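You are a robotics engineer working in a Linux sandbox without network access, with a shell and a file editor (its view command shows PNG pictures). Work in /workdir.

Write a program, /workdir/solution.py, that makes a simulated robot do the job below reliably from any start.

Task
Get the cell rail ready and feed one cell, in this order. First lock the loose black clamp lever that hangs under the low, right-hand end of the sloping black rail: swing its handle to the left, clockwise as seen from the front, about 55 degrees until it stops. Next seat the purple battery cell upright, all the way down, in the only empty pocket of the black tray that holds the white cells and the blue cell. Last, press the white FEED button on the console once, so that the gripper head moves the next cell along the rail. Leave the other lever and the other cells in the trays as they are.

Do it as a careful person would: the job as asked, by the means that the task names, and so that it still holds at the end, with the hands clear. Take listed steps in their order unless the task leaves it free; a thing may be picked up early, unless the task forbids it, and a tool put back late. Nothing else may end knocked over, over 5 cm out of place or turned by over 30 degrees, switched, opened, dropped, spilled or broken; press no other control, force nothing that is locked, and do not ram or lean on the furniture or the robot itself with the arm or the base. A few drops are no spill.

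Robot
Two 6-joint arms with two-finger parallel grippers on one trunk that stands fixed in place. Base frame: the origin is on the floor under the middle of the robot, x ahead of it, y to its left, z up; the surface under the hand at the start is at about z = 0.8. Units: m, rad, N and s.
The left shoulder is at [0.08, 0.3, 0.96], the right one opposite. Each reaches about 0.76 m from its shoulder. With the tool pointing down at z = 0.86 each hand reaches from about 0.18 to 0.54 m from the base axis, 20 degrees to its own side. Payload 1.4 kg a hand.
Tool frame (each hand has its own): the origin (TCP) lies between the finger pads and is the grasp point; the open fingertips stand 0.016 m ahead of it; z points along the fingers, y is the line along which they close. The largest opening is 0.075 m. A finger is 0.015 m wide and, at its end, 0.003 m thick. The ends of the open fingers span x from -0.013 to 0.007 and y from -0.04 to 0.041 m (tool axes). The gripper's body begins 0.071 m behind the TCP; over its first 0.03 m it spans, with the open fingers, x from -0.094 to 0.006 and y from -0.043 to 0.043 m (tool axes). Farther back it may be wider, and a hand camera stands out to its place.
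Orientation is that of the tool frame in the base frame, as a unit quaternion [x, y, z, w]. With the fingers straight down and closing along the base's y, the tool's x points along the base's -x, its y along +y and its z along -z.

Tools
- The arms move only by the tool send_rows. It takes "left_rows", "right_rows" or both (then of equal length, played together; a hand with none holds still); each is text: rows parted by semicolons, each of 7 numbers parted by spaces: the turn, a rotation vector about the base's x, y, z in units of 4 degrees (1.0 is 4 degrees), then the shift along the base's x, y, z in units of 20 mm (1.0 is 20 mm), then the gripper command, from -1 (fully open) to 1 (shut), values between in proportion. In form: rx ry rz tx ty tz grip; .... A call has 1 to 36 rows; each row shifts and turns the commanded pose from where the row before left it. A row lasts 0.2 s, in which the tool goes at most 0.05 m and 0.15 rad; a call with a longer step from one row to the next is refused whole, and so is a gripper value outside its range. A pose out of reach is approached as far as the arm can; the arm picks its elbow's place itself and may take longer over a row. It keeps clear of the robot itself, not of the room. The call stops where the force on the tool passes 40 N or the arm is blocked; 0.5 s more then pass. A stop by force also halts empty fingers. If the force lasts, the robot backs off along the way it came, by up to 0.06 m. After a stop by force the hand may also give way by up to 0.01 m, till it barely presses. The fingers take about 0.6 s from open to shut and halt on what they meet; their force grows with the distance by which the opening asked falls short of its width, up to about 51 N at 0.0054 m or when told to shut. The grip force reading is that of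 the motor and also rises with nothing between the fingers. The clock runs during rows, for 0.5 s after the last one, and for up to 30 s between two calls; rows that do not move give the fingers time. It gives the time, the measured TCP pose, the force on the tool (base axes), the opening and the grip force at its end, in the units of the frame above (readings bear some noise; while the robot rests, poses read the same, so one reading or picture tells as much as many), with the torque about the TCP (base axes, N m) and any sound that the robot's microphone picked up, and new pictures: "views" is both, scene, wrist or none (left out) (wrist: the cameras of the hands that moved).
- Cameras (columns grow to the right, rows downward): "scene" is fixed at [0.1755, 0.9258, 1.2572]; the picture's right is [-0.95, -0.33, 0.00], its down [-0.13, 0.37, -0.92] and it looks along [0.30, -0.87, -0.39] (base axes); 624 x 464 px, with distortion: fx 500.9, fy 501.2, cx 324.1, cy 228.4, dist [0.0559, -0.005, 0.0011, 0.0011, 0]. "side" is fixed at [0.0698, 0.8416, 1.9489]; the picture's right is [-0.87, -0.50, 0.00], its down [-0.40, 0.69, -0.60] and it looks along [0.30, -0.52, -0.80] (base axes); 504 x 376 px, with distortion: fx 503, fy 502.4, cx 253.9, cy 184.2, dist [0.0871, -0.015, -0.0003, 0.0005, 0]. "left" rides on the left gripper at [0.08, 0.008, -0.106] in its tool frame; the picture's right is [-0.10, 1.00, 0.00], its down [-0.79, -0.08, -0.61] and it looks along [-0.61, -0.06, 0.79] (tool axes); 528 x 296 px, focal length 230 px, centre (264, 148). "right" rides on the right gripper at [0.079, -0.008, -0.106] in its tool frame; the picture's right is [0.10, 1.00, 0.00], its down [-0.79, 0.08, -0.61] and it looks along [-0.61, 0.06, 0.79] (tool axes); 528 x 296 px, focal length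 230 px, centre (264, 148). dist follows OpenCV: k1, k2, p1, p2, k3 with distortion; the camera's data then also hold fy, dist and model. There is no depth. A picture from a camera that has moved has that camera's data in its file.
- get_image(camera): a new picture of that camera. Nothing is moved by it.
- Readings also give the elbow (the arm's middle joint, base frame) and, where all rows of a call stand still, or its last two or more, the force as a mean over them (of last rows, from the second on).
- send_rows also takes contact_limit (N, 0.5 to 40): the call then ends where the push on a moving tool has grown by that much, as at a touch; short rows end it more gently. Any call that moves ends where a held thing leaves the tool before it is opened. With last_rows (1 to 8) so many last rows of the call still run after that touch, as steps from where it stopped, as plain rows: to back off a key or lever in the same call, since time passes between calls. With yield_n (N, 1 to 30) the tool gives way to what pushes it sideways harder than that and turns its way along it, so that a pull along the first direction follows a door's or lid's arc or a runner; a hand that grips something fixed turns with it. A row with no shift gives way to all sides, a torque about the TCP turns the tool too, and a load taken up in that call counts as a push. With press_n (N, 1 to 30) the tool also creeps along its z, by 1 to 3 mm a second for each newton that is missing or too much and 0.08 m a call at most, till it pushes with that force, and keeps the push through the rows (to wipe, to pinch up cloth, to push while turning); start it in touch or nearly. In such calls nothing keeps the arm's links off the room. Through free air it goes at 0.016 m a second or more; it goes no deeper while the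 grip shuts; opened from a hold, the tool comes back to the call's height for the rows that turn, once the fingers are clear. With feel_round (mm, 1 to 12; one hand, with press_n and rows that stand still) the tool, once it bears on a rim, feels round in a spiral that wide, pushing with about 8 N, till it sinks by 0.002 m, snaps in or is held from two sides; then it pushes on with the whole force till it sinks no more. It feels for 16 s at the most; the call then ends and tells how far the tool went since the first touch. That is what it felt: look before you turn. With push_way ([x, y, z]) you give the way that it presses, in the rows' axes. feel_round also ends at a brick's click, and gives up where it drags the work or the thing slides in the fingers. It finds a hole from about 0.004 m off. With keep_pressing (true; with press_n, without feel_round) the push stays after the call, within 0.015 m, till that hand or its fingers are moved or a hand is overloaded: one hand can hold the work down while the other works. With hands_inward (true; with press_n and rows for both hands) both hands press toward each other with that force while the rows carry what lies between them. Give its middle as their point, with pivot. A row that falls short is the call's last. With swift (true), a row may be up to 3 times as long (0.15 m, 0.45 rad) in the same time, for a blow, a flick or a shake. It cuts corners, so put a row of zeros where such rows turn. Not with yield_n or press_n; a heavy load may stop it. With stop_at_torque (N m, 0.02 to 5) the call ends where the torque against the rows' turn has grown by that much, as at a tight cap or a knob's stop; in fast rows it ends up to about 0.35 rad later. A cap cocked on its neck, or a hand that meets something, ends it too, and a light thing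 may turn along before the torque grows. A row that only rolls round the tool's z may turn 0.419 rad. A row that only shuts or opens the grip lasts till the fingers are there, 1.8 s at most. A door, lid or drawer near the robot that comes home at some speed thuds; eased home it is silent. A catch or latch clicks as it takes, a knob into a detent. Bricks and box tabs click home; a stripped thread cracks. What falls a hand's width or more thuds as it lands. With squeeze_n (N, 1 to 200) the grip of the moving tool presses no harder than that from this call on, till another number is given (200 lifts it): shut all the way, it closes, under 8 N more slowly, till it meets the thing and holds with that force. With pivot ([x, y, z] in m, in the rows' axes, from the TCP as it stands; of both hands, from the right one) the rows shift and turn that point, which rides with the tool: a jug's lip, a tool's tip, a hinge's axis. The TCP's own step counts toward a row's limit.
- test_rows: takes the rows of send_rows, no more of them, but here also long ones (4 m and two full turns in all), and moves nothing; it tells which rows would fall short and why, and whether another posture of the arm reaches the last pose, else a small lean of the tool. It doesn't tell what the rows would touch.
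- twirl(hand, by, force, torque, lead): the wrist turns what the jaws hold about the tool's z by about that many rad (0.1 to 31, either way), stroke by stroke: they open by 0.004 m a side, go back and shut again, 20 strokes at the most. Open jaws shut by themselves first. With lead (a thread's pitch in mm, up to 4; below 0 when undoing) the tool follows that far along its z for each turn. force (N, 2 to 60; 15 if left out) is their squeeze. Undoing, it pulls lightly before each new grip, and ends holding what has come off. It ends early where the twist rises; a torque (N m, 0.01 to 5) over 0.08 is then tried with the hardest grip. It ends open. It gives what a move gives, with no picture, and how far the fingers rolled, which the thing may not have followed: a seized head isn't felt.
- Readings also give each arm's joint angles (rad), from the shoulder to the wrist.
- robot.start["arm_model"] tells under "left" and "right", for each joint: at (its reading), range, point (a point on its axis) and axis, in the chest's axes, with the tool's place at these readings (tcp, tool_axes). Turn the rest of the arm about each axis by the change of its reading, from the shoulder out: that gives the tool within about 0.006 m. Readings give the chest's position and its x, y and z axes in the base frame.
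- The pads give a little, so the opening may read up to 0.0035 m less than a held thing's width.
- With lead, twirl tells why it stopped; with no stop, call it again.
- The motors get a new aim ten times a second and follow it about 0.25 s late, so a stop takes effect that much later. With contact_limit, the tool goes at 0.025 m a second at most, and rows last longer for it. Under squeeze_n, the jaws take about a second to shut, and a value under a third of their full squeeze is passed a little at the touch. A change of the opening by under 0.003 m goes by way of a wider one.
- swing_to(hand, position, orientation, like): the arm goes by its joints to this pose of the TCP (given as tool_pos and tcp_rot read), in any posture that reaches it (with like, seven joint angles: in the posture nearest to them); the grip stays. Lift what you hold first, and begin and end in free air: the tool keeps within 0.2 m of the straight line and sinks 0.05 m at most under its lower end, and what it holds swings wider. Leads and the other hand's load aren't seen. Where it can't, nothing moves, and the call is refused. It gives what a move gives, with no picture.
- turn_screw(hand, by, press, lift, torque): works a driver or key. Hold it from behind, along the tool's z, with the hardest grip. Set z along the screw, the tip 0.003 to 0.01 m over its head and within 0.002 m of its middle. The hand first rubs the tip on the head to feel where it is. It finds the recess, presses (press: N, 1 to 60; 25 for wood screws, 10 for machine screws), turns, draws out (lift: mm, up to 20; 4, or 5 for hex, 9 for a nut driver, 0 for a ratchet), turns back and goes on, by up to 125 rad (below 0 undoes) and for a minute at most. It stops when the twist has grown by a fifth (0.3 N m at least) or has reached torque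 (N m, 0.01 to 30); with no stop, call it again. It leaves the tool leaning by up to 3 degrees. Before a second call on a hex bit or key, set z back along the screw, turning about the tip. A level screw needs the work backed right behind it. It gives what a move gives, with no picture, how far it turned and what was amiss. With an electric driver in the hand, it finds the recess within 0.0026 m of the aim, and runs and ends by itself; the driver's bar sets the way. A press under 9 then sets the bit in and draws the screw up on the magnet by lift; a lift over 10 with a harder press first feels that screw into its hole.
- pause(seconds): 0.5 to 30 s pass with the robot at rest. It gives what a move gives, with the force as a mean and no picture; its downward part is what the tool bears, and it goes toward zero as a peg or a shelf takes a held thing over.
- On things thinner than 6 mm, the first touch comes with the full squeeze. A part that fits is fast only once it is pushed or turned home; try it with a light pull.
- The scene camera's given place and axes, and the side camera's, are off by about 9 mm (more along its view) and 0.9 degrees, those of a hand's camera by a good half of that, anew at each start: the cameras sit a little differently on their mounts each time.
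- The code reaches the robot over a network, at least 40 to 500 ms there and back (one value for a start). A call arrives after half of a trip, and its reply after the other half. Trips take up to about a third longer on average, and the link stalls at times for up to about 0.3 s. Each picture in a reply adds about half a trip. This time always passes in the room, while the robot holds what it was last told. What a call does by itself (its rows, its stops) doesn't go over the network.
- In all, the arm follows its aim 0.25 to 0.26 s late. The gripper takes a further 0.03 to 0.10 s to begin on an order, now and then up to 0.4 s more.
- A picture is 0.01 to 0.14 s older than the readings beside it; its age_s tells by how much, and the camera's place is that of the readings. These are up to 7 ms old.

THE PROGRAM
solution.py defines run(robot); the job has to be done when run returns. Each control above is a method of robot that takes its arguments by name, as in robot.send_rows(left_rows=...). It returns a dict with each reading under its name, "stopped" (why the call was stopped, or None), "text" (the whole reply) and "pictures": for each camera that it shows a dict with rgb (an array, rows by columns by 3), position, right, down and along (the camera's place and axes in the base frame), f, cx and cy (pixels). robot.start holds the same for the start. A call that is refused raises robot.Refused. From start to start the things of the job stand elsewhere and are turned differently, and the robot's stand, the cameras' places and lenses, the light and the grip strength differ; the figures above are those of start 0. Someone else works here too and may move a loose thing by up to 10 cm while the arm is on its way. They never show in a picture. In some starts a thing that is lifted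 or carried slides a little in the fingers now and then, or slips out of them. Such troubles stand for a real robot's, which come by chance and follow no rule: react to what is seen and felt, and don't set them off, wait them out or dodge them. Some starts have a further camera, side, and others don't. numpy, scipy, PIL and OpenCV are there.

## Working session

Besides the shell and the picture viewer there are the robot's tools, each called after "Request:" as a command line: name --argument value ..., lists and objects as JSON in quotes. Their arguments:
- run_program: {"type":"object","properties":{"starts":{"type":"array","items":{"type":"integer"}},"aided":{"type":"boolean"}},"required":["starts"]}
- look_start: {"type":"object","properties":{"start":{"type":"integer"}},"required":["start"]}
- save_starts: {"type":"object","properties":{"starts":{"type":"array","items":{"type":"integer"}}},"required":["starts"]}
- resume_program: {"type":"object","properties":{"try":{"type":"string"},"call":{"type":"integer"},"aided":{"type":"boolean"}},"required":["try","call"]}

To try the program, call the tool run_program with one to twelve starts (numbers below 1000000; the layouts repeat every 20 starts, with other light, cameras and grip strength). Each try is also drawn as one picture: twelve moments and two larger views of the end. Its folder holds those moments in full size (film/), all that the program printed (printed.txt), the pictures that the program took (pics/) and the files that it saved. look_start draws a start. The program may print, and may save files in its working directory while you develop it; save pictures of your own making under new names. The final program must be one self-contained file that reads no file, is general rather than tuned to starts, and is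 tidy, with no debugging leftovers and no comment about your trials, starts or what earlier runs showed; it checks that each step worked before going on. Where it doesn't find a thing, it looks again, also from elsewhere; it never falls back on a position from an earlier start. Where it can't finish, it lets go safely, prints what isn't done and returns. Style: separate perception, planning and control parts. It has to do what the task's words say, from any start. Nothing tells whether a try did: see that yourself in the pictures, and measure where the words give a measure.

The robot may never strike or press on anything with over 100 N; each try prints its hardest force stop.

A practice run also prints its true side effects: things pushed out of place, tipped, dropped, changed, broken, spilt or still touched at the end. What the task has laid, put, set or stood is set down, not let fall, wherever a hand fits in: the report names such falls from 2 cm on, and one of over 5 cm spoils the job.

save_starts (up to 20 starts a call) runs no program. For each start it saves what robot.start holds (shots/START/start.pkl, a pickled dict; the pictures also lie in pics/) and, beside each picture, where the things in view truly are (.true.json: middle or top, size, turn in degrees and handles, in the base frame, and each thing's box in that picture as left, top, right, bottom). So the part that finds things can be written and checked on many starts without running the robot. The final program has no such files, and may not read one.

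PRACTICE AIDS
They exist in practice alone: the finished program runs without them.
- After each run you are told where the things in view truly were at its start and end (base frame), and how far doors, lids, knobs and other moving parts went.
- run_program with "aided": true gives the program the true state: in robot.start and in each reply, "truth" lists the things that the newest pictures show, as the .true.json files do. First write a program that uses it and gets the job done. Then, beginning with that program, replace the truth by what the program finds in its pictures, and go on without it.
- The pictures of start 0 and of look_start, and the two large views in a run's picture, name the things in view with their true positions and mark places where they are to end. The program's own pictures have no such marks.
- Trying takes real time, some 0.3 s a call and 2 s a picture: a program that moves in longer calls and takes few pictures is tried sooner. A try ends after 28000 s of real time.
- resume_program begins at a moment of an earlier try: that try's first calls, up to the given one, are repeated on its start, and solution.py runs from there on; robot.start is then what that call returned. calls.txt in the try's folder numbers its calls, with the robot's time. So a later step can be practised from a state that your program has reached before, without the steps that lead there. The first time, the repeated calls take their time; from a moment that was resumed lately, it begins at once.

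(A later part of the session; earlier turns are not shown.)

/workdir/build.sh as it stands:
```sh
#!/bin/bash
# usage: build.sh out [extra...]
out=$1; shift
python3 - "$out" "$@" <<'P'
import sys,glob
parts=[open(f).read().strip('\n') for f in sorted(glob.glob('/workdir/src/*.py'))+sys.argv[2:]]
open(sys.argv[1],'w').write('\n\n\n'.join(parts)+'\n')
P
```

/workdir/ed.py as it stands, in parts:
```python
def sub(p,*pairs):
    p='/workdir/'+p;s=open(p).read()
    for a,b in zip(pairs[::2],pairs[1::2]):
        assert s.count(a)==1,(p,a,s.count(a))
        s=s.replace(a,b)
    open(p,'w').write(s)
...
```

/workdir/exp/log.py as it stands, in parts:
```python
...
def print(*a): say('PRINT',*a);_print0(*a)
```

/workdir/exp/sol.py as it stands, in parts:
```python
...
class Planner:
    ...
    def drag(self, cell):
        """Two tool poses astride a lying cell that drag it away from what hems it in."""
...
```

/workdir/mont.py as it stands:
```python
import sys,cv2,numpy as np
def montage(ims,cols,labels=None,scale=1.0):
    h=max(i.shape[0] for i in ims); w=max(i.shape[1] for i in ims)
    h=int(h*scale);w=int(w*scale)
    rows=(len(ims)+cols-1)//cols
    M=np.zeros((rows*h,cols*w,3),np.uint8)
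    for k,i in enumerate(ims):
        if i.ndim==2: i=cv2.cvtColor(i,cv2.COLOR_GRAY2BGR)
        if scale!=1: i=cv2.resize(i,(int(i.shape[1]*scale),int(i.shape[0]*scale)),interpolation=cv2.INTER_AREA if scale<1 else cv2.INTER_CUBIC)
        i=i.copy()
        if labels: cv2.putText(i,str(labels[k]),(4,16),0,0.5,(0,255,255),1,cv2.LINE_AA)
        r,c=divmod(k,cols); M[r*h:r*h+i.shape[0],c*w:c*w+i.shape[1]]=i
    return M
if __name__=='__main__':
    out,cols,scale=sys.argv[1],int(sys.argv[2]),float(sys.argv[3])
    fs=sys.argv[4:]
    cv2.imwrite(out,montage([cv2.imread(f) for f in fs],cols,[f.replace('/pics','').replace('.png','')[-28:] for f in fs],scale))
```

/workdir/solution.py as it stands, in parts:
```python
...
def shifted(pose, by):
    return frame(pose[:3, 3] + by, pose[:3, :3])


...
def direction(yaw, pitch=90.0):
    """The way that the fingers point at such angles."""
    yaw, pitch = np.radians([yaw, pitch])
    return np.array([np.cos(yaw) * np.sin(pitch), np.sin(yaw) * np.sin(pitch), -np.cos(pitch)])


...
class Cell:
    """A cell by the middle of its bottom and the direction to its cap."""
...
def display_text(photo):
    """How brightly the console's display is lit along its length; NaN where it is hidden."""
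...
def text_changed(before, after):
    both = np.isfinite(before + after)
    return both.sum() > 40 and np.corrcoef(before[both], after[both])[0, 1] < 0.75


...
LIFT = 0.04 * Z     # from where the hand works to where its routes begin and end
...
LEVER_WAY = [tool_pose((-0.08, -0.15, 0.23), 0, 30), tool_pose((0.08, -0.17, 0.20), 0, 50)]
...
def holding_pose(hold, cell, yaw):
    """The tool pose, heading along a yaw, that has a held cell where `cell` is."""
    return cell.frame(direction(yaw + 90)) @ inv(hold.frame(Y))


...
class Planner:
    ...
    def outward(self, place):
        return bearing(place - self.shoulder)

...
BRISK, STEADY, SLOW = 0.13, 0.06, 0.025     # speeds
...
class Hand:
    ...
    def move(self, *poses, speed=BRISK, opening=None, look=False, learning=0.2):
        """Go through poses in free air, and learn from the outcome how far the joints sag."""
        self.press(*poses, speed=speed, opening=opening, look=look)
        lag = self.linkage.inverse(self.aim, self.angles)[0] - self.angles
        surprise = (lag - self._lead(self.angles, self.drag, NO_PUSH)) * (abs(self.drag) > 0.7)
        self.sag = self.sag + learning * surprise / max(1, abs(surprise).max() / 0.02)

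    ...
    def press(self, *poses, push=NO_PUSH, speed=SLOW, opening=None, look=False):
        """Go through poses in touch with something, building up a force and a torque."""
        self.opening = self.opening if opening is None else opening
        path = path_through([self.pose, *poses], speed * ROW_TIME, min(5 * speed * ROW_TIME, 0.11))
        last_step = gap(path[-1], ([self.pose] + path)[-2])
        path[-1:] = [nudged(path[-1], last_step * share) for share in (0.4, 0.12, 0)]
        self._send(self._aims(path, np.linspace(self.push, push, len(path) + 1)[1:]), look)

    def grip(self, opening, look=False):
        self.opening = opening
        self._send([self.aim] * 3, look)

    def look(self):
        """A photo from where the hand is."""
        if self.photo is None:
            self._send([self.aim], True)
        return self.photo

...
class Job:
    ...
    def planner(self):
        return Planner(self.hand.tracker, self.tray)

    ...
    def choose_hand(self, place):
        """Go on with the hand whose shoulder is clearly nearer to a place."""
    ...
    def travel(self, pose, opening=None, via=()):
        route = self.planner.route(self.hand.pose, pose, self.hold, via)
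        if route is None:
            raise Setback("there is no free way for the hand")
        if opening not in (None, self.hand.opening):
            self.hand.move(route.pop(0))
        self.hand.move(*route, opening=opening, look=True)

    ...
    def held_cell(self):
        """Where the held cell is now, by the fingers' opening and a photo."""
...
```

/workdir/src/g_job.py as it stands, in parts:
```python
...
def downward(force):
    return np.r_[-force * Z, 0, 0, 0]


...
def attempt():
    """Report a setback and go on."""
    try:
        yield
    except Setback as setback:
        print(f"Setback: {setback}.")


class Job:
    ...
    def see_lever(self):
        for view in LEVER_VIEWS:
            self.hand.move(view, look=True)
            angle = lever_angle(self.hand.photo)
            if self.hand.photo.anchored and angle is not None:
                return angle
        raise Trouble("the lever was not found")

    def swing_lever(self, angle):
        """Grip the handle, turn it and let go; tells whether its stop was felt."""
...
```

```bash
cd /workdir && cat src/g*; cat o.sh; cat exp/show.py; cat exp/lib.py
```

```text
# ======================================================================================
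# The job
# ======================================================================================

# Where the cell is aimed in turn, ahead and left of where the pocket seems to be.
POCKET_TRIES = np.array([(0, 0), (1.4, 0), (-1.4, 0), (0, 1.4), (0, -1.4), (3, 0), (-3, 0),
                         (5, 0), (-5, 0)]) / 1000


def downward(force):
    return np.r_[-force * Z, 0, 0, 0]


def clockwise(torque):
    return np.r_[0, 0, 0, torque * X]


@contextmanager
def attempt():
    """Report a setback and go on."""
    try:
        yield
    except Setback as setback:
        print(f"Setback: {setback}.")


class Job:
    def __init__(self, robot):
        self.hands = [Hand(robot, side) for side in ("right", "left")]
        self.hand = self.hands[0]
        self.table = self.hand.pose[2, 3] - 0.085
        self.tray = None
        self.last_seen = IN_FRONT   # where to look for the cell first
        self.hold = None            # the cell in tool axes, while it is in the hand

    @property
    def planner(self):
        return Planner(self.hand.tracker, self.tray)

    # Getting about

    def sight_console(self, hand, yaw):
        """Raise a hand and look for the console along a yaw from its shoulder."""
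        place = hand.linkage.points[0] * [1, 1, 0] + 0.3 * direction(yaw) + (self.table + 0.21) * Z
        hand.move(raised(hand.pose, self.table + 0.125), tool_pose(place, yaw, 25), look=True)
        return hand.find_bench(self.table)

    def find_bench(self, hands):
        for yaw, hand in product((0, 20, -20, 40, -40), hands):
            if self.sight_console(hand, yaw):
                self.hand = hand
                return
        raise Trouble("the console was not found")

    def choose_hand(self, place):
        """Go on with the hand whose shoulder is clearly nearer to a place."""
        def distance(hand):
            shoulder = carry(self.hand.tracker.stand, hand.linkage.points[0])
            return norm(shoulder - place) + 0.08 * (hand is not self.hand)

        if not self.hand.tracker.found:
            self.find_bench(self.hands)
        hand = min(self.hands, key=distance)
        if hand is not self.hand:
            self.withdraw()
            self.hand = hand
            if not hand.tracker.found:
                self.find_bench([hand])

    def travel(self, pose, opening=None, via=()):
        route = self.planner.route(self.hand.pose, pose, self.hold, via)
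        if route is None:
            raise Setback("there is no free way for the hand")
        if opening not in (None, self.hand.opening):
            self.hand.move(route.pop(0))
        self.hand.move(*route, opening=opening, look=True)

    def look_at(self, place, slant, distance, aside=0, floor=OVER_CELL):
        """A photo of a place, or None if the camera cannot get there."""
        planner = self.planner
        pose = planner.view(place, planner.outward(place) + aside, slant, distance, floor)
        if pose is None:
            return None
        try:
            self.travel(pose, GRASP_OPENING)
        except Setback:
            return None
        return self.hand.photo

    def withdraw(self):
        hand = self.hand
        if hand.tracker.found:
            place = carry(hand.tracker.stand, hand.first_pose[:3, 3] + [-0.07, 0, 0.1])
            self.travel(tool_pose(place, self.planner.outward(place), 15))

    # The lever

    def lock_lever(self):
        self.choose_hand(LEVER_WAY[0][:3, 3])
        self.travel(LEVER_WAY[0], LEVER_OPENING)
        self.hand.move(LEVER_WAY[1], look=True)
        try:
            angle = self.see_lever()
            for _ in range(3):
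                stopped = self.swing_lever(angle)
                angle = self.see_lever()
                if stopped and angle > LEVER_LOCKED - 5:
                    return
            raise Trouble("the lever did not reach its stop")
        finally:
            self.hand.move(*LEVER_WAY[::-1])

    def see_lever(self):
        for view in LEVER_VIEWS:
            self.hand.move(view, look=True)
            angle = lever_angle(self.hand.photo)
            if self.hand.photo.anchored and angle is not None:
                return angle
        raise Trouble("the lever was not found")

    def swing_lever(self, angle):
        """Grip the handle, turn it and let go; tells whether its stop was felt."""
        hand = self.hand
        hand.move(LEVER_GATE, lever_grip(angle, 0.035), look=True)
        try:
            hand.move(lever_grip(angle), speed=STEADY)
            hand.grip(0)
            return 0.008 < hand.width < 0.019 and self.turn_to_stop()
        finally:
            hand.press(hand.pose)
            hand.grip(LEVER_OPENING)
            hand.move(shifted(hand.pose, -0.035 * X), LEVER_GATE, speed=STEADY)

    def turn_to_stop(self):
        hand = self.hand
        sweep = np.linspace(grip_angle(hand.pose), LEVER_LOCKED, 10)[1:]
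        hand.press(*map(lever_grip, sweep), push=clockwise(0.3), speed=STEADY)
        for torque in (0.45, 0.5, 0.55, 0.7, 0.85, 1.0):
            before = grip_angle(hand.pose)
            hand.press(lever_grip(before + 1), push=clockwise(torque))
            if grip_angle(hand.pose) < before + 0.4 and before > LEVER_LOCKED - 3:
                return True
        return False

    # The cell

    def seat_cell(self):
        for _ in range(8):
            with attempt():
                self.survey_tray()
                cell = self.locate_cell()
                self.choose_hand((cell.middle + self.tray.seat) / 2)
                self.pick_up(cell)
                if cell.stands and cell.axis[2] > 0:
                    self.deliver()
            self.empty_hand()
            if self.is_seated():
                return
        raise Trouble("the purple cell could not be seated")

    def survey_tray(self):
        for (slant, aside), place in product(((35, 15), (45, -10)), TRAY_PLACES):
            photo = self.look_at(place, slant, 0.3, aside)
            tray = photo and (follow_tray(photo, self.tray) if self.tray else find_tray(photo))
            if tray:
                self.tray = tray
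                return
        raise Trouble("the black tray with one empty pocket was not found")

    def locate_cell(self):
        places = sorted([self.last_seen, *CELL_PLACES], key=lambda at: norm(at - self.last_seen))
        for slant, place in product((20, 42), places):
            photo = self.look_at(place, slant, 0.32)
            cell = photo and self.inspect_purple(photo)
            if cell:
                self.last_seen = cell.middle
                return self.find_cap(cell)
        raise Trouble("the purple cell was not found")

    def inspect_purple(self, photo):
        """Look closer at what is purple in a photo; the cell, if that is what it is."""
        photos, solids = [photo], self.planner.solids
        for blob, aside in product(purple_blobs(photo)[:1], (0, 50, -50)):
            closer = self.look_at(photo.spot(blob.mean(0), CELL_LENGTH / 2), 28, 0.22, aside)
            photos += [closer] if closer else []
            cell = find_cell(photos[-1], solids)
            if cell:
                return cell
        return find_leaning_cell(photos[::-1], solids)

    def find_cap(self, cell):
        """The cell with its axis toward the end that shows the cap."""
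        first, second = np.nan_to_num([self.cap_mark(cell), self.cap_mark(cell.flipped())],
                                      nan=CAP_MARK)
        return cell if first >= second else cell.flipped()

    def cap_mark(self, cell):
        if cell.axis[2] < 0 and not cell.lies:
            return np.nan
        end = cell.at(CELL_LENGTH)
        aside = bearing(-cell.axis) - self.planner.outward(end)
        photo = self.hand.look() if cell.stands else self.look_at(end, 35, 0.22, aside, floor=0.03)
        seen = photo and follow_cell(photo, cell, self.planner.solids)
        return cap_marks(photo, [seen])[0] if seen else np.nan

    def pick_up(self, cell):
        hand = self.hand
        plan = plan_grasp(hand.tracker, self.tray, cell)
        if plan is None:
            self.drag_clear(cell)
            raise Setback("the fingers had no room round the cell")
        hold, yaw, opening = plan
        self.travel(shifted(holding_pose(hold, cell, yaw), LIFT), opening)
        for tolerance in (0.002, 0.002, 0.002, 0.003, 0.003, 0.004):
            seen = follow_cell(hand.photo, cell, self.planner.solids)
            if seen is None:
                raise Setback("the cell is not where it was")
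            grasp = holding_pose(hold, seen, yaw)
            if norm(gap(hand.pose, grasp)[:3]) < tolerance:
                break
            hand.move(raised(grasp, hand.pose[2, 3] - 0.005), grasp, speed=STEADY, look=True)
        else:
            raise Setback("the fingers do not get round the cell")
        hand.grip(0, look=True)
        hold = seen.carried(inv(hand.pose))
        self.hold = Cell(hold.foot * [1, 0, 1], unit(hold.axis * [1, 0, 1]))
        hand.move(shifted(hand.pose, 0.015 * Z), speed=STEADY, look=True)
        self.held_cell()

    def drag_clear(self, cell):
        hand, poses = self.hand, cell.lies and self.planner.drag(cell)
        if poses:
            start, end = poses
            self.travel(shifted(start, LIFT), ASTRIDE_OPENING)
            hand.move(shifted(start, 0.005 * Z), speed=STEADY, look=True)
            hand.press(start, push=downward(2))
            hand.press(end, push=downward(2))
            hand.move(shifted(hand.pose, LIFT), speed=SLOW)

    def held_cell(self):
        """Where the held cell is now, by the fingers' opening and a photo."""
        hand = self.hand
        photo = hand.look()
        if not hand.holds_cell:
            self.forget_hold()
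            raise Setback("the cell is not in the fingers")
        slide = foot_slide(photo, self.hold.carried(hand.pose), self.planner.solids)
        if slide > 0.0025:
            self.hold = self.hold.slid(slide)
        return self.hold.carried(hand.pose)

    def forget_hold(self):
        self.last_seen, self.hold = self.hold.carried(self.hand.pose).middle, None

    def deliver(self):
        """Put the held cell into its pocket, unless it needs another grip for that."""
        yaw = self.carry_to_tray()
        if yaw is None:
            return
        for ahead, left in POCKET_TRIES:
            offset = ahead * direction(yaw) + left * direction(yaw + 90)
            if self.hover(yaw, offset) and self.enter_pocket():
                self.lower(TRAY_FLOOR)
                self.release(RELEASE_OPENING)
                return
        raise Setback("the cell does not go into the pocket")

    def carry_to_tray(self):
        """Bring the held cell to the pocket; the heading there, or None if there is none."""
        for _ in range(3):
            yaw = self.planner.put_yaw(self.hold, self.tray.seat)
            if yaw is None:
                return None
            *via, end = self.planner.way_to_pocket(self.hold, yaw)
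            self.travel(end, via=via)
            if self.watch_tray() < 0.005:
                return yaw
        raise Setback("the tray does not stay in its place")

    def watch_tray(self):
        """Find the held cell and the tray anew in the last photo; how far the pocket has moved."""
        cell, photo, before = self.held_cell(), self.hand.photo, self.tray.seat
        photo.cover(carry(inv(photo.pose), cell.outline(photo.eye)[:, 0]))
        tray = follow_tray(photo, self.tray)
        if tray is None:
            raise Setback("the tray is not where it was")
        self.tray = tray
        return norm(tray.seat - before)

    def hover(self, yaw, offset):
        """Bring the held cell upright just over the pocket, watching both; tells if it is there."""
        hand = self.hand
        for tolerance in (0, 0.0006, 0.0007, 0.0009, 0.0012, 0.0016):
            if self.watch_tray() > 0.008:
                raise Setback("the tray has moved")
            cell = self.hold.carried(hand.pose)
            goal = Cell(self.tray.seat * [1, 1, 0] + offset + (TRAY_TOP + 0.005) * Z, Z)
            miss = goal.foot - cell.foot
            if norm(miss[:2]) < tolerance and abs(miss[2]) < 0.004 and cell.axis[2] > 0.999:
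                return True
            hand.settle_on(holding_pose(self.hold, goal, yaw))
        return False

    def enter_pocket(self):
        """Lower the cell into the pocket's mouth; tells whether it went in or met the rim."""
        hand = self.hand
        height = self.hold.carried(hand.pose).lowest - TRAY_TOP
        hand.press(shifted(hand.pose, -(height + 0.012) * Z), look=True)
        return self.hold.carried(hand.pose).lowest < TRAY_TOP - 0.006

    def lower(self, level):
        """Lower the held cell to a level, and on until it is felt to rest."""
        hand = self.hand
        height = self.hold.carried(hand.pose).lowest - level
        hand.press(shifted(hand.pose, -height * Z), look=True)
        for _ in range(10):
            before = hand.pose[2, 3]
            hand.press(shifted(hand.pose, -0.005 * Z), push=downward(1.2), look=True)
            if hand.pose[2, 3] > before - 0.001:
                return

    def release(self, opening):
        hand = self.hand
        hand.press(hand.pose)
        hand.grip(opening)
        self.forget_hold()
        hand.move(shifted(hand.pose, LIFT), speed=STEADY)

    def set_down(self):
        """Stand the held cell on a free part of the table, or else lay it there."""
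        planner = self.planner
        places = planner.spare_places(self.hand.pose[:3, 3])
        plan = planner.standing_rest(self.hold, places) or planner.lying_rest(self.hold, places)
        if plan is None:
            raise Trouble("there is no place to put the cell down")
        goal, yaw = plan
        self.travel(shifted(holding_pose(self.hold, goal, yaw), 0.025 * Z))
        self.held_cell()
        self.hand.move(shifted(holding_pose(self.hold, goal, yaw), 0.008 * Z), speed=STEADY)
        self.lower(0)
        self.release(GRASP_OPENING)

    def empty_hand(self):
        for _ in range(3):
            if self.hold:
                with attempt():
                    self.held_cell()
                    self.set_down()
        if self.hold:
            raise Trouble("the purple cell could not be put down")

    def is_seated(self):
        """Whether the cell is seen from two sides to sit in its pocket."""
        if norm((self.last_seen - self.tray.seat)[:2]) > 0.04:
            return False
        proofs = 0
        for slant, aside in ((45, 10), (40, 50), (25, 30), (45, 70)):
            photo = self.look_at(self.tray.seat + 0.04 * Z, slant, 0.22, aside)
            if photo:
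                self.tray = follow_tray(photo, self.tray) or self.tray
                proofs += sits_in_pocket(photo, self.tray)
            if proofs == 2:
                return True
        return False

    # The button

    def press_feed(self):
        self.choose_hand(np.zeros(3))
        hand, touch = self.hand, self.planner.button_pose()
        self.travel(shifted(touch, LIFT), opening=0)
        for force in (3, 6, 10):
            for _ in range(4):
                hand.move(shifted(touch, 0.009 * Z), speed=STEADY, look=True)
                if norm(gap(hand.pose, touch)[:2]) < 0.002:
                    break
            before = display_text(hand.photo)
            hand.press(shifted(touch, -0.002 * Z), push=downward(force), look=True)
            clicked = "click" in hand.reply.get("heard", "")
            feeding = text_changed(before, display_text(hand.photo))
            hand.move(shifted(touch, LIFT), speed=STEADY)
            if clicked or feeding:
                return
        raise Trouble("the FEED button did not respond")

    def finish(self):
        """Put down what is still held, and take the hand out of the way."""
        self.empty_hand()
        self.withdraw()


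def run(robot):
    job = Job(robot)
    steps = [("lock the clamp lever", job.lock_lever), ("seat the purple cell", job.seat_cell),
             ("press FEED", job.press_feed)]
    try:
        while steps:
            steps[0][1]()
            print(f"Done: {steps.pop(0)[0]}.")
    except (Trouble, robot.Refused) as trouble:
        print(f"Not done: {', '.join(name for name, _ in steps)} ({trouble}).")
    try:
        job.finish()
    except (Trouble, robot.Refused) as trouble:
        print(f"The hand could not be cleared away ({trouble}).")
#!/bin/bash
# o.sh run from to
awk -v a=$2 -v b=$3 '/^[0-9]/{n=$1} n>=a && n<=b' runs/$1/out.txt | sed 's/lag \[[^]]*\]//; s/  */ /g; s/\[ /[/g' | cut -c1-${4:-170}
import sys,pickle,cv2,numpy as np
sys.path.insert(0,'/workdir')
from mont import montage
run=sys.argv[1]; cols=int(sys.argv[2]); sc=float(sys.argv[3]); idx=[int(a) for a in sys.argv[4:]]
L=pickle.load(open(f'/workdir/runs/{run}/log.pkl','rb'))
ims=[];lab=[]
for i in (idx or range(len(L))):
    for k,p in L[i].get('pictures',{}).items():
        if k in('left','right'):
            ims.append((255*(p['rgb'][...,::-1]/255.)**.75).astype(np.uint8));lab.append(f'{i} {k}')
cv2.imwrite('/workdir/v/a.png',montage(ims,cols,lab,sc))
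from sol import *
import pickle,time,sys,glob
sys.path.insert(0,'/workdir')
from mont import montage
np.set_printoptions(precision=1,suppress=True,linewidth=200)
def things(r):
    t=r.get('truth',[]);return {x['name']:x for x in (t if isinstance(t,list) else t['things'])}
def load(run,only=None):
    L=pickle.load(open(f'/workdir/runs/{run}/log.pkl','rb'));P={};T={}
    for i,r in enumerate(L):
        T={**T,**things(r)}
        if r.get('cam') is None or (i>110 if only is None else i not in only): continue
        h=r['hand'];p=Photo(r['pictures'][h]);p.pose=r['cam'];p.covered=np.unpackbits(r['covered']).reshape(296,528).copy();p.rgb=r['pictures'][h]['rgb'];p.T=T;p.now=things(r);p.r=r;p.tool=r['pose'];p.who=r['who']
        if T: p.O=np.r_[T['white feed button']['centre'][:2],.8]
        if "black infeed tray pocket eight" in T: p.tray=Tray(np.r_[(T["black infeed tray pocket eight"]["top"]-p.O-POCKETS[4])[:2],0],4)
        P[i]=p
    return P
def draw(p,outs,s=4,box=None,img=None,pad=15):
    rgb=p.rgb if img is None else np.repeat(np.clip(img,0,255)[...,None],3,2)
    im=cv2.resize((255*(rgb[...,::-1]/255.)**.8).astype(np.uint8),None,fx=s,fy=s,interpolation=cv2.INTER_CUBIC);A=[]
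    for o,col in zip(outs,((0,0,255),(0,255,0),(255,255,0))):
        px,n=p.trace(carry(inv(p.pose),o));A.append(px)
        for a,b in zip(px,n):
            f=lambda q:tuple(int(round(16*((v+.5)*s-.5))) for v in np.clip(q,-999,999))
            cv2.circle(im,f(a),18,col,-1,cv2.LINE_AA,4)
    if box is None: A=np.vstack(A);box=np.r_[A.min(0)-pad,A.max(0)+pad].clip(0,[527,295,528,296]).astype(int)
    return im[box[1]*s:box[3]*s,box[0]*s:box[2]*s]
def save(ims,cols,lab=None): cv2.imwrite('/workdir/v/a.png',montage(ims,cols,lab))
```

```bash
cd /workdir && cat ed.py && python3 - <<'P'
from ed import *
sub('src/g_job.py','''            for _ in range(3):
                stopped = self.swing_lever(angle)
                angle = self.see_lever()
''','''            for _ in range(3):
                stopped = False
                with attempt():
                    stopped = self.swing_lever(angle)
                angle = self.see_lever()
''','''            hand.press(shifted(touch, -0.002 * Z), push=downward(force), look=True)
            clicked = "click" in hand.reply.get("heard", "")
            feeding = text_changed(before, display_text(hand.photo))
''','''            with attempt():
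                hand.press(shifted(touch, -0.002 * Z), push=downward(force), look=True)
            clicked = "click" in hand.reply.get("heard", "")
            feeding = text_changed(before, display_text(hand.look()))
''','''    except (Trouble, robot.Refused) as trouble:
        print(f"Not done''','''    except Exception as trouble:
        print(f"Not done''','''    except (Trouble, robot.Refused) as trouble:
        print(f"The hand''','''    except Exception as trouble:
        print(f"The hand''')
P
./build.sh solution.py exp/log.py; awk 'length>100{print FILENAME": "FNR": "length}' src/*.py; ls runs | tail -5; ls runs/021* | head -30
```

```text
def sub(p,*pairs):
    p='/workdir/'+p;s=open(p).read()
    for a,b in zip(pairs[::2],pairs[1::2]):
        assert s.count(a)==1,(p,a,s.count(a))
        s=s.replace(a,b)
    open(p,'w').write(s)
def cut(p,a,b,new):
    p='/workdir/'+p;s=open(p).read();assert s.count(a)==1,(a,s.count(a));i=s.index(a);j=s.index(b,i) if b else len(s)
    open(p,'w').write(s[:i]+new+s[j:])
src/c_photo.py: 140: 101
src/c_photo.py: 162: 101
src/c_photo.py: 263: 104
src/d_things.py: 105: 101
src/e_planning.py: 24: 101
src/f_control.py: 48: 101
src/f_control.py: 54: 102
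021_start17
021_start2
021_start3
021_start4
021_start7
runs/021_start0:
calls.txt
film
film.png
log.pkl
out.txt
pics
printed.txt
solution.py

runs/021_start11:
calls.txt
film
film.png
log.pkl
out.txt
pics
printed.txt
solution.py

runs/021_start17:
calls.txt
film
film.png
log.pkl
out.txt
pics
printed.txt
solution.py
```

Request:
run_program --starts '[80,92,93,87]'

```text
start 80: the program ran to its end; ended at 113 s after 43 calls; force stops 0; side effects: none; picture: runs/022_start80/film.png
truly, at the start (base frame, m): right black clamp lever middle [0.801, 0.217, 0.982], turned to 55.0 degrees (shut 0.0, open 55.0); purple returned cell middle [0.336, 0.317, 0.835], turned -24.0 degrees; black infeed tray pocket eight top [0.432, 0.503, 0.803], turned -90.0 degrees; white feed button middle [0.517, 0.421, 0.857], slid to -0.0 (shut 0.0, open 0.003); green cycle button middle [0.517, 0.301, 0.857], slid to -0.0 (shut 0.0, open 0.003); black reset button middle [0.517, 0.261, 0.857], slid to -0.0 (shut 0.0, open 0.003); yellow label button middle [0.517, 0.341, 0.857], slid to -0.0 (shut 0.0, open 0.003); blue push button middle [0.517, 0.381, 0.857], slid to -0.0 (shut 0.0, open 0.003); red emergency stop middle [0.517, 0.208, 0.877], slid to 0.0 (shut 0.0, open 0.006); red air valve middle [0.544, -0.312, 0.935], turned to 90.0 degrees (shut 0.0, open 90.0); black pressure knob middle [0.544, -0.357, 0.942], turned to 250.0 degrees (shut 0.0, open 300.0); red main switch middle [0.571, 0.208, 0.862], turned to 90.0 degrees (shut 0.0, open 90.0); new cell middle [0.394, 0.503, 0.838], turned -61.0 degrees; sponge middle [0.525, -0.15, 0.816]; new cell middle [0.394, 0.541, 0.838], turned -99.0 degrees; blue returned cell middle [0.432, 0.541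, 0.838], turned -70.0 degrees
truly, at the end (base frame, m): right black clamp lever middle [0.801, 0.234, 0.979], turned to -0.0 degrees (shut 0.0, open 55.0); purple returned cell middle [0.432, 0.502, 0.838], turned 6.0 degrees; black infeed tray pocket eight top [0.432, 0.503, 0.803], turned -90.0 degrees; white feed button middle [0.517, 0.421, 0.857], slid to -0.0 (shut 0.0, open 0.003); red air valve middle [0.544, -0.312, 0.935], turned to 90.0 degrees (shut 0.0, open 90.0); black pressure knob middle [0.544, -0.357, 0.942], turned to 250.0 degrees (shut 0.0, open 300.0); green cycle button middle [0.517, 0.301, 0.857], slid to -0.0 (shut 0.0, open 0.003); yellow label button middle [0.517, 0.341, 0.857], slid to -0.0 (shut 0.0, open 0.003); black reset button middle [0.517, 0.261, 0.857], slid to -0.0 (shut 0.0, open 0.003); red emergency stop middle [0.517, 0.208, 0.877], slid to 0.0 (shut 0.0, open 0.006); blue push button middle [0.517, 0.381, 0.857], slid to -0.0 (shut 0.0, open 0.003); new cell middle [0.394, 0.503, 0.838], turned -61.0 degrees; red main switch middle [0.571, 0.208, 0.862], turned to 90.0 degrees (shut 0.0, open 90.0); new cell middle [0.394, 0.541, 0.838], turned -99.0 degrees; sponge middle [0.525, -0.15, 0.816]; blue returned cell middle [0.432, 0.541, 0.838], turned -71.0 degrees
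truly, parts that move: right black clamp lever turns from 0 (shut) to 55 (open) degrees: 55 at the start, -0 to 55 on the way, -0 at the end; white feed button slides from 0 (shut) to 3 (open) mm: -0 at the start, -0 to 3 on the way, -0 at the end; green cycle button slides from 0 (shut) to 3 (open) mm: -0 at the start, -0 to -0 on the way, -0 at the end; black reset button slides from 0 (shut) to 3 (open) mm: -0 at the start, -0 to -0 on the way, -0 at the end; yellow label button slides from 0 (shut) to 3 (open) mm: -0 at the start, -0 to -0 on the way, -0 at the end; blue push button slides from 0 (shut) to 3 (open) mm: -0 at the start, -0 to -0 on the way, -0 at the end; red emergency stop slides from 0 (shut) to 6 (open) mm: 0 at the start, 0 to 0 on the way, 0 at the end; red air valve turns from 0 (shut) to 90 (open) degrees: 90 at the start, 90 to 90 on the way, 90 at the end
Done: lock the clamp lever.
Done: seat the purple cell.
Done: press FEED.

start 92: the program ran to its end; ended at 174 s after 62 calls; force stops 0; side effects: none; picture: runs/022_start92/film.png
truly, at the start (base frame, m): right black clamp lever middle [0.801, -0.383, 0.982], turned to 55.0 degrees (shut 0.0, open 55.0); purple returned cell middle [0.275, -0.277, 0.811], turned -65.0 degrees; black infeed tray pocket eight top [0.411, -0.097, 0.803], turned -90.0 degrees; white feed button middle [0.517, -0.179, 0.857], slid to -0.0 (shut 0.0, open 0.003); green cycle button middle [0.517, -0.299, 0.857], slid to -0.0 (shut 0.0, open 0.003); black reset button middle [0.517, -0.339, 0.857], slid to -0.0 (shut 0.0, open 0.003); yellow label button middle [0.517, -0.259, 0.857], slid to -0.0 (shut 0.0, open 0.003); tester contact pin middle [0.522, 0.338, 0.854],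 slid to -0.0 (shut 0.0, open 0.004); red tester probe middle [0.522, 0.23, 0.856], slid to 0.0 (shut 0.0, open 0.013); blue push button middle [0.517, -0.219, 0.857], slid to -0.0 (shut 0.0, open 0.003); red emergency stop middle [0.517, -0.392, 0.877], slid to 0.0 (shut 0.0, open 0.006); labelled cell middle [0.466, 0.129, 0.838], turned -27.0 degrees; red main switch middle [0.571, -0.392, 0.862], turned to 90.0 degrees (shut 0.0, open 90.0); orange charge button middle [0.52, 0.452, 0.845], slid to -0.0 (shut 0.0, open 0.003); green finished tray middle [0.409, 0.11, 0.813], turned -90.0 degrees; new cell middle [0.373, -0.097, 0.838], turned -61.0 degrees
truly, at the end (base frame, m): right black clamp lever middle [0.801, -0.366, 0.979], turned to -0.0 degrees (shut 0.0, open 55.0); purple returned cell middle [0.411, -0.096, 0.838], turned -25.0 degrees; black infeed tray pocket eight top [0.411, -0.097, 0.803], turned -90.0 degrees; white feed button middle [0.517, -0.179, 0.857], slid to -0.0 (shut 0.0, open 0.003); tester contact pin middle [0.522, 0.338, 0.854], slid to -0.0 (shut 0.0, open 0.004); red tester probe middle [0.522, 0.23, 0.856], slid to 0.0 (shut 0.0, open 0.013); labelled cell middle [0.466, 0.129, 0.838], turned -27.0 degrees; orange charge button middle [0.52, 0.452, 0.845], slid to -0.0 (shut 0.0, open 0.003); green finished tray middle [0.409, 0.11, 0.813], turned -90.0 degrees; labelled cell middle [0.428, 0.091, 0.838], turned -161.0 degrees; green cycle button middle [0.517, -0.299, 0.857], slid to -0.0 (shut 0.0, open 0.003); black reset button middle [0.517, -0.339, 0.857], slid to -0.0 (shut 0.0, open 0.003); yellow label button middle [0.517, -0.259, 0.857], slid to -0.0 (shut 0.0, open 0.003); green test button middle [0.603, 0.222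, 0.845], slid to -0.0 (shut 0.0, open 0.003); labelled cell middle [0.466, 0.091, 0.838], turned -136.0 degrees; red emergency stop middle [0.517, -0.392, 0.877], slid to 0.0 (shut 0.0, open 0.006)
truly, parts that move: right black clamp lever turns from 0 (shut) to 55 (open) degrees: 55 at the start, -0 to 55 on the way, -0 at the end; white feed button slides from 0 (shut) to 3 (open) mm: -0 at the start, -0 to 3 on the way, -0 at the end; green cycle button slides from 0 (shut) to 3 (open) mm: -0 at the start, -0 to -0 on the way, -0 at the end; black reset button slides from 0 (shut) to 3 (open) mm: -0 at the start, -0 to -0 on the way, -0 at the end; yellow label button slides from 0 (shut) to 3 (open) mm: -0 at the start, -0 to -0 on the way, -0 at the end; tester contact pin slides from 0 (shut) to 4 (open) mm: -0 at the start, -0 to -0 on the way, -0 at the end; red tester probe slides from 0 (shut) to 13 (open) mm: 0 at the start, 0 to 0 on the way, 0 at the end; blue push button slides from 0 (shut) to 3 (open) mm: -0 at the start, -0 to -0 on the way, -0 at the end
Done: lock the clamp lever.
Done: seat the purple cell.
Done: press FEED.

start 93: the program ran to its end; ended at 109 s after 43 calls; force stops 0; side effects: none; picture: runs/022_start93/film.png
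truly, at the start (base frame, m): right black clamp lever middle [0.801, -0.283, 0.982], turned to 55.0 degrees (shut 0.0, open 55.0); purple returned cell middle [0.417, -0.066, 0.835], turned -25.0 degrees; black infeed tray pocket eight top [0.629, 0.003, 0.803], turned -90.0 degrees; white feed button middle [0.517, -0.079, 0.857], slid to -0.0 (shut 0.0, open 0.003); red emergency stop middle [0.517, -0.292, 0.877], slid to 0.0 (shut 0.0, open 0.006); red tester probe middle [0.522, 0.33, 0.856], slid to 0.0 (shut 0.0, open 0.013); black reset button middle [0.517, -0.239, 0.857], slid to -0.0 (shut 0.0, open 0.003); green cycle button middle [0.517, -0.199, 0.857], slid to -0.0 (shut 0.0, open 0.003); red main switch middle [0.571, -0.292, 0.862], turned to 90.0 degrees (shut 0.0, open 90.0); yellow label button middle [0.517, -0.159, 0.857], slid to -0.0 (shut 0.0, open 0.003); green test button middle [0.603, 0.322, 0.845], slid to -0.0 (shut 0.0, open 0.003); blue push button middle [0.517, -0.119, 0.857], slid to -0.0 (shut 0.0, open 0.003); green finished tray middle [0.627, 0.21, 0.813], turned -90.0 degrees; cleaning brush middle [0.52, -0.52, 0.817], turned -96.0 degrees; new cell middle [0.591, 0.117, 0.838], turned -110.0 degrees; labelled cell middle [0.646, 0.191, 0.838], turned -161.0 degrees
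truly, at the end (base frame, m): right black clamp lever middle [0.801, -0.266, 0.979], turned to -0.0 degrees (shut 0.0, open 55.0); purple returned cell middle [0.63, 0.004, 0.838], turned -55.0 degrees; black infeed tray pocket eight top [0.629, 0.003, 0.803], turned -90.0 degrees; white feed button middle [0.517, -0.079, 0.857], slid to -0.0 (shut 0.0, open 0.003); red tester probe middle [0.522, 0.33, 0.856], slid to 0.0 (shut 0.0, open 0.013); green test button middle [0.603, 0.322, 0.845], slid to -0.0 (shut 0.0, open 0.003); red emergency stop middle [0.517, -0.292, 0.877], slid to 0.0 (shut 0.0, open 0.006); black reset button middle [0.517, -0.239, 0.857], slid to -0.0 (shut 0.0, open 0.003); green cycle button middle [0.517, -0.199, 0.857], slid to -0.0 (shut 0.0, open 0.003); green finished tray middle [0.627, 0.21, 0.813], turned -90.0 degrees; new cell middle [0.591, 0.117, 0.838], turned -110.0 degrees; yellow label button middle [0.517, -0.159, 0.857], slid to -0.0 (shut 0.0, open 0.003); labelled cell middle [0.646, 0.191, 0.838], turned -161.0 degrees; red main switch middle [0.571, -0.292, 0.862], turned to 90.0 degrees (shut 0.0, open 90.0); orange charge button middle [0.52, 0.552, 0.845], slid to -0.0 (shut 0.0, open 0.003); new cell middle [0.591, 0.079, 0.838], turned 94.0 degrees
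truly, parts that move: right black clamp lever turns from 0 (shut) to 55 (open) degrees: 55 at the start, -0 to 55 on the way, -0 at the end; white feed button slides from 0 (shut) to 3 (open) mm: -0 at the start, -0 to 3 on the way, -0 at the end; red emergency stop slides from 0 (shut) to 6 (open) mm: 0 at the start, 0 to 0 on the way, 0 at the end; red tester probe slides from 0 (shut) to 13 (open) mm: 0 at the start, 0 to 0 on the way, 0 at the end; black reset button slides from 0 (shut) to 3 (open) mm: -0 at the start, -0 to -0 on the way, -0 at the end; green cycle button slides from 0 (shut) to 3 (open) mm: -0 at the start, -0 to -0 on the way, -0 at the end; red main switch turns from 0 (shut) to 90 (open) degrees: 90 at the start, 90 to 90 on the way, 90 at the end; yellow label button slides from 0 (shut) to 3 (open) mm: -0 at the start, -0 to -0 on the way, -0 at the end
Done: lock the clamp lever.
Done: seat the purple cell.
Done: press FEED.

start 87: the program ran to its end; ended at 112 s after 43 calls; force stops 0; side effects: none; picture: runs/022_start87/film.png
truly, at the start (base frame, m): right black clamp lever middle [0.801, -0.383, 0.982], turned to 55.0 degrees (shut 0.0, open 55.0); purple returned cell middle [0.349, -0.24, 0.835], turned 43.0 degrees; black infeed tray pocket eight top [0.595, -0.097, 0.803], turned -90.0 degrees; white feed button middle [0.517, -0.179, 0.857], slid to -0.0 (shut 0.0, open 0.003); green cycle button middle [0.517, -0.299, 0.857], slid to -0.0 (shut 0.0, open 0.003); yellow label button middle [0.517, -0.259, 0.857], slid to -0.0 (shut 0.0, open 0.003); black reset button middle [0.517, -0.339, 0.857], slid to -0.0 (shut 0.0, open 0.003); tester contact pin middle [0.522, 0.338, 0.854], slid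 to -0.0 (shut 0.0, open 0.004); red tester probe middle [0.522, 0.23, 0.856], slid to 0.0 (shut 0.0, open 0.013); blue push button middle [0.517, -0.219, 0.857], slid to -0.0 (shut 0.0, open 0.003); red emergency stop middle [0.517, -0.392, 0.877], slid to 0.0 (shut 0.0, open 0.006); red main switch middle [0.571, -0.392, 0.862], turned to 90.0 degrees (shut 0.0, open 90.0); orange charge button middle [0.52, 0.452, 0.845], slid to -0.0 (shut 0.0, open 0.003); green test button middle [0.603, 0.222, 0.845], slid to -0.0 (shut 0.0, open 0.003); red charger probe middle [0.518, 0.521, 0.856], slid to 0.0 (shut 0.0, open 0.013); new cell middle [0.557, -0.097, 0.838], turned -61.0 degrees
truly, at the end (base frame, m): right black clamp lever middle [0.801, -0.366, 0.979], turned to -0.0 degrees (shut 0.0, open 55.0); purple returned cell middle [0.596, -0.096, 0.838], turned 57.0 degrees; black infeed tray pocket eight top [0.595, -0.097, 0.803], turned -90.0 degrees; white feed button middle [0.517, -0.179, 0.857], slid to -0.0 (shut 0.0, open 0.003); tester contact pin middle [0.522, 0.338, 0.854], slid to -0.0 (shut 0.0, open 0.004); red tester probe middle [0.522, 0.23, 0.856], slid to 0.0 (shut 0.0, open 0.013); orange charge button middle [0.52, 0.452, 0.845], slid to -0.0 (shut 0.0, open 0.003); green test button middle [0.603, 0.222, 0.845], slid to -0.0 (shut 0.0, open 0.003); green cycle button middle [0.517, -0.299, 0.857], slid to -0.0 (shut 0.0, open 0.003); yellow label button middle [0.517, -0.259, 0.857], slid to -0.0 (shut 0.0, open 0.003); black reset button middle [0.517, -0.339, 0.857], slid to -0.0 (shut 0.0, open 0.003); red emergency stop middle [0.517, -0.392, 0.877], slid to 0.0 (shut 0.0, open 0.006); blue push button middle [0.517, -0.219, 0.857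], slid to -0.0 (shut 0.0, open 0.003); red charger probe middle [0.518, 0.521, 0.856], slid to 0.0 (shut 0.0, open 0.013); black charge dial middle [0.597, 0.472, 0.849], turned to 0.0 degrees (shut 0.0, open 90.0); green finished tray middle [0.593, 0.11, 0.813], turned -90.0 degrees
truly, parts that move: right black clamp lever turns from 0 (shut) to 55 (open) degrees: 55 at the start, -0 to 55 on the way, -0 at the end; white feed button slides from 0 (shut) to 3 (open) mm: -0 at the start, -0 to 3 on the way, -0 at the end; green cycle button slides from 0 (shut) to 3 (open) mm: -0 at the start, -0 to -0 on the way, -0 at the end; yellow label button slides from 0 (shut) to 3 (open) mm: -0 at the start, -0 to -0 on the way, -0 at the end; black reset button slides from 0 (shut) to 3 (open) mm: -0 at the start, -0 to -0 on the way, -0 at the end; tester contact pin slides from 0 (shut) to 4 (open) mm: -0 at the start, -0 to -0 on the way, -0 at the end; red tester probe slides from 0 (shut) to 13 (open) mm: 0 at the start, 0 to 0 on the way, 0 at the end; blue push button slides from 0 (shut) to 3 (open) mm: -0 at the start, -0 to -0 on the way, -0 at the end
Done: lock the clamp lever.
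Done: seat the purple cell.
Done: press FEED.
```

```bash
cd /workdir && cat > exp/e8.py <<'P'
import zlib
Job.lock_lever=lambda s:s.choose_hand(LEVER_WAY[0][:3,3])
Job.press_feed=lambda s:None
_dl=Job.deliver
def _deliver(s):
    if hasattr(s,'did'): return _dl(s)
    s.did=1;h=s.hand
    gapcase=-0.05<s.tray.place[0]<0.07
    if gapcase: foot,yaw=np.r_[s.tray.place[0]-0.02,0.043,0.022],0
    else: foot,yaw=np.r_[-0.047,-0.08,0.022],(85 if s.planner.outward(np.r_[-0.047,-0.08,0])>0 else -85)
    print('scenario',gapcase,foot*1e3,yaw)
    goal=Cell(foot,direction(yaw,180-28))
    pose=holding_pose(s.hold,goal,yaw)
    s.travel(shifted(pose,0.06*Z));h.move(shifted(pose,0.02*Z),speed=STEADY,look=True);h.move(pose,speed=STEADY,look=True)
    h.grip(0.03);h.grip(0.03);h.move(shifted(h.pose,LIFT),speed=STEADY);h.grip(0);s.held_cell()
Job.deliver=_deliver
_dc=Job.drag_clear
def _drag(s,c): print('drag',c.middle*1e3,c.axis*57,s.planner.drag(c) is not None);_dc(s,c)
Job.drag_clear=_drag
P
./build.sh solution.py exp/log.py exp/e8.py
```

```text
(no output)
```

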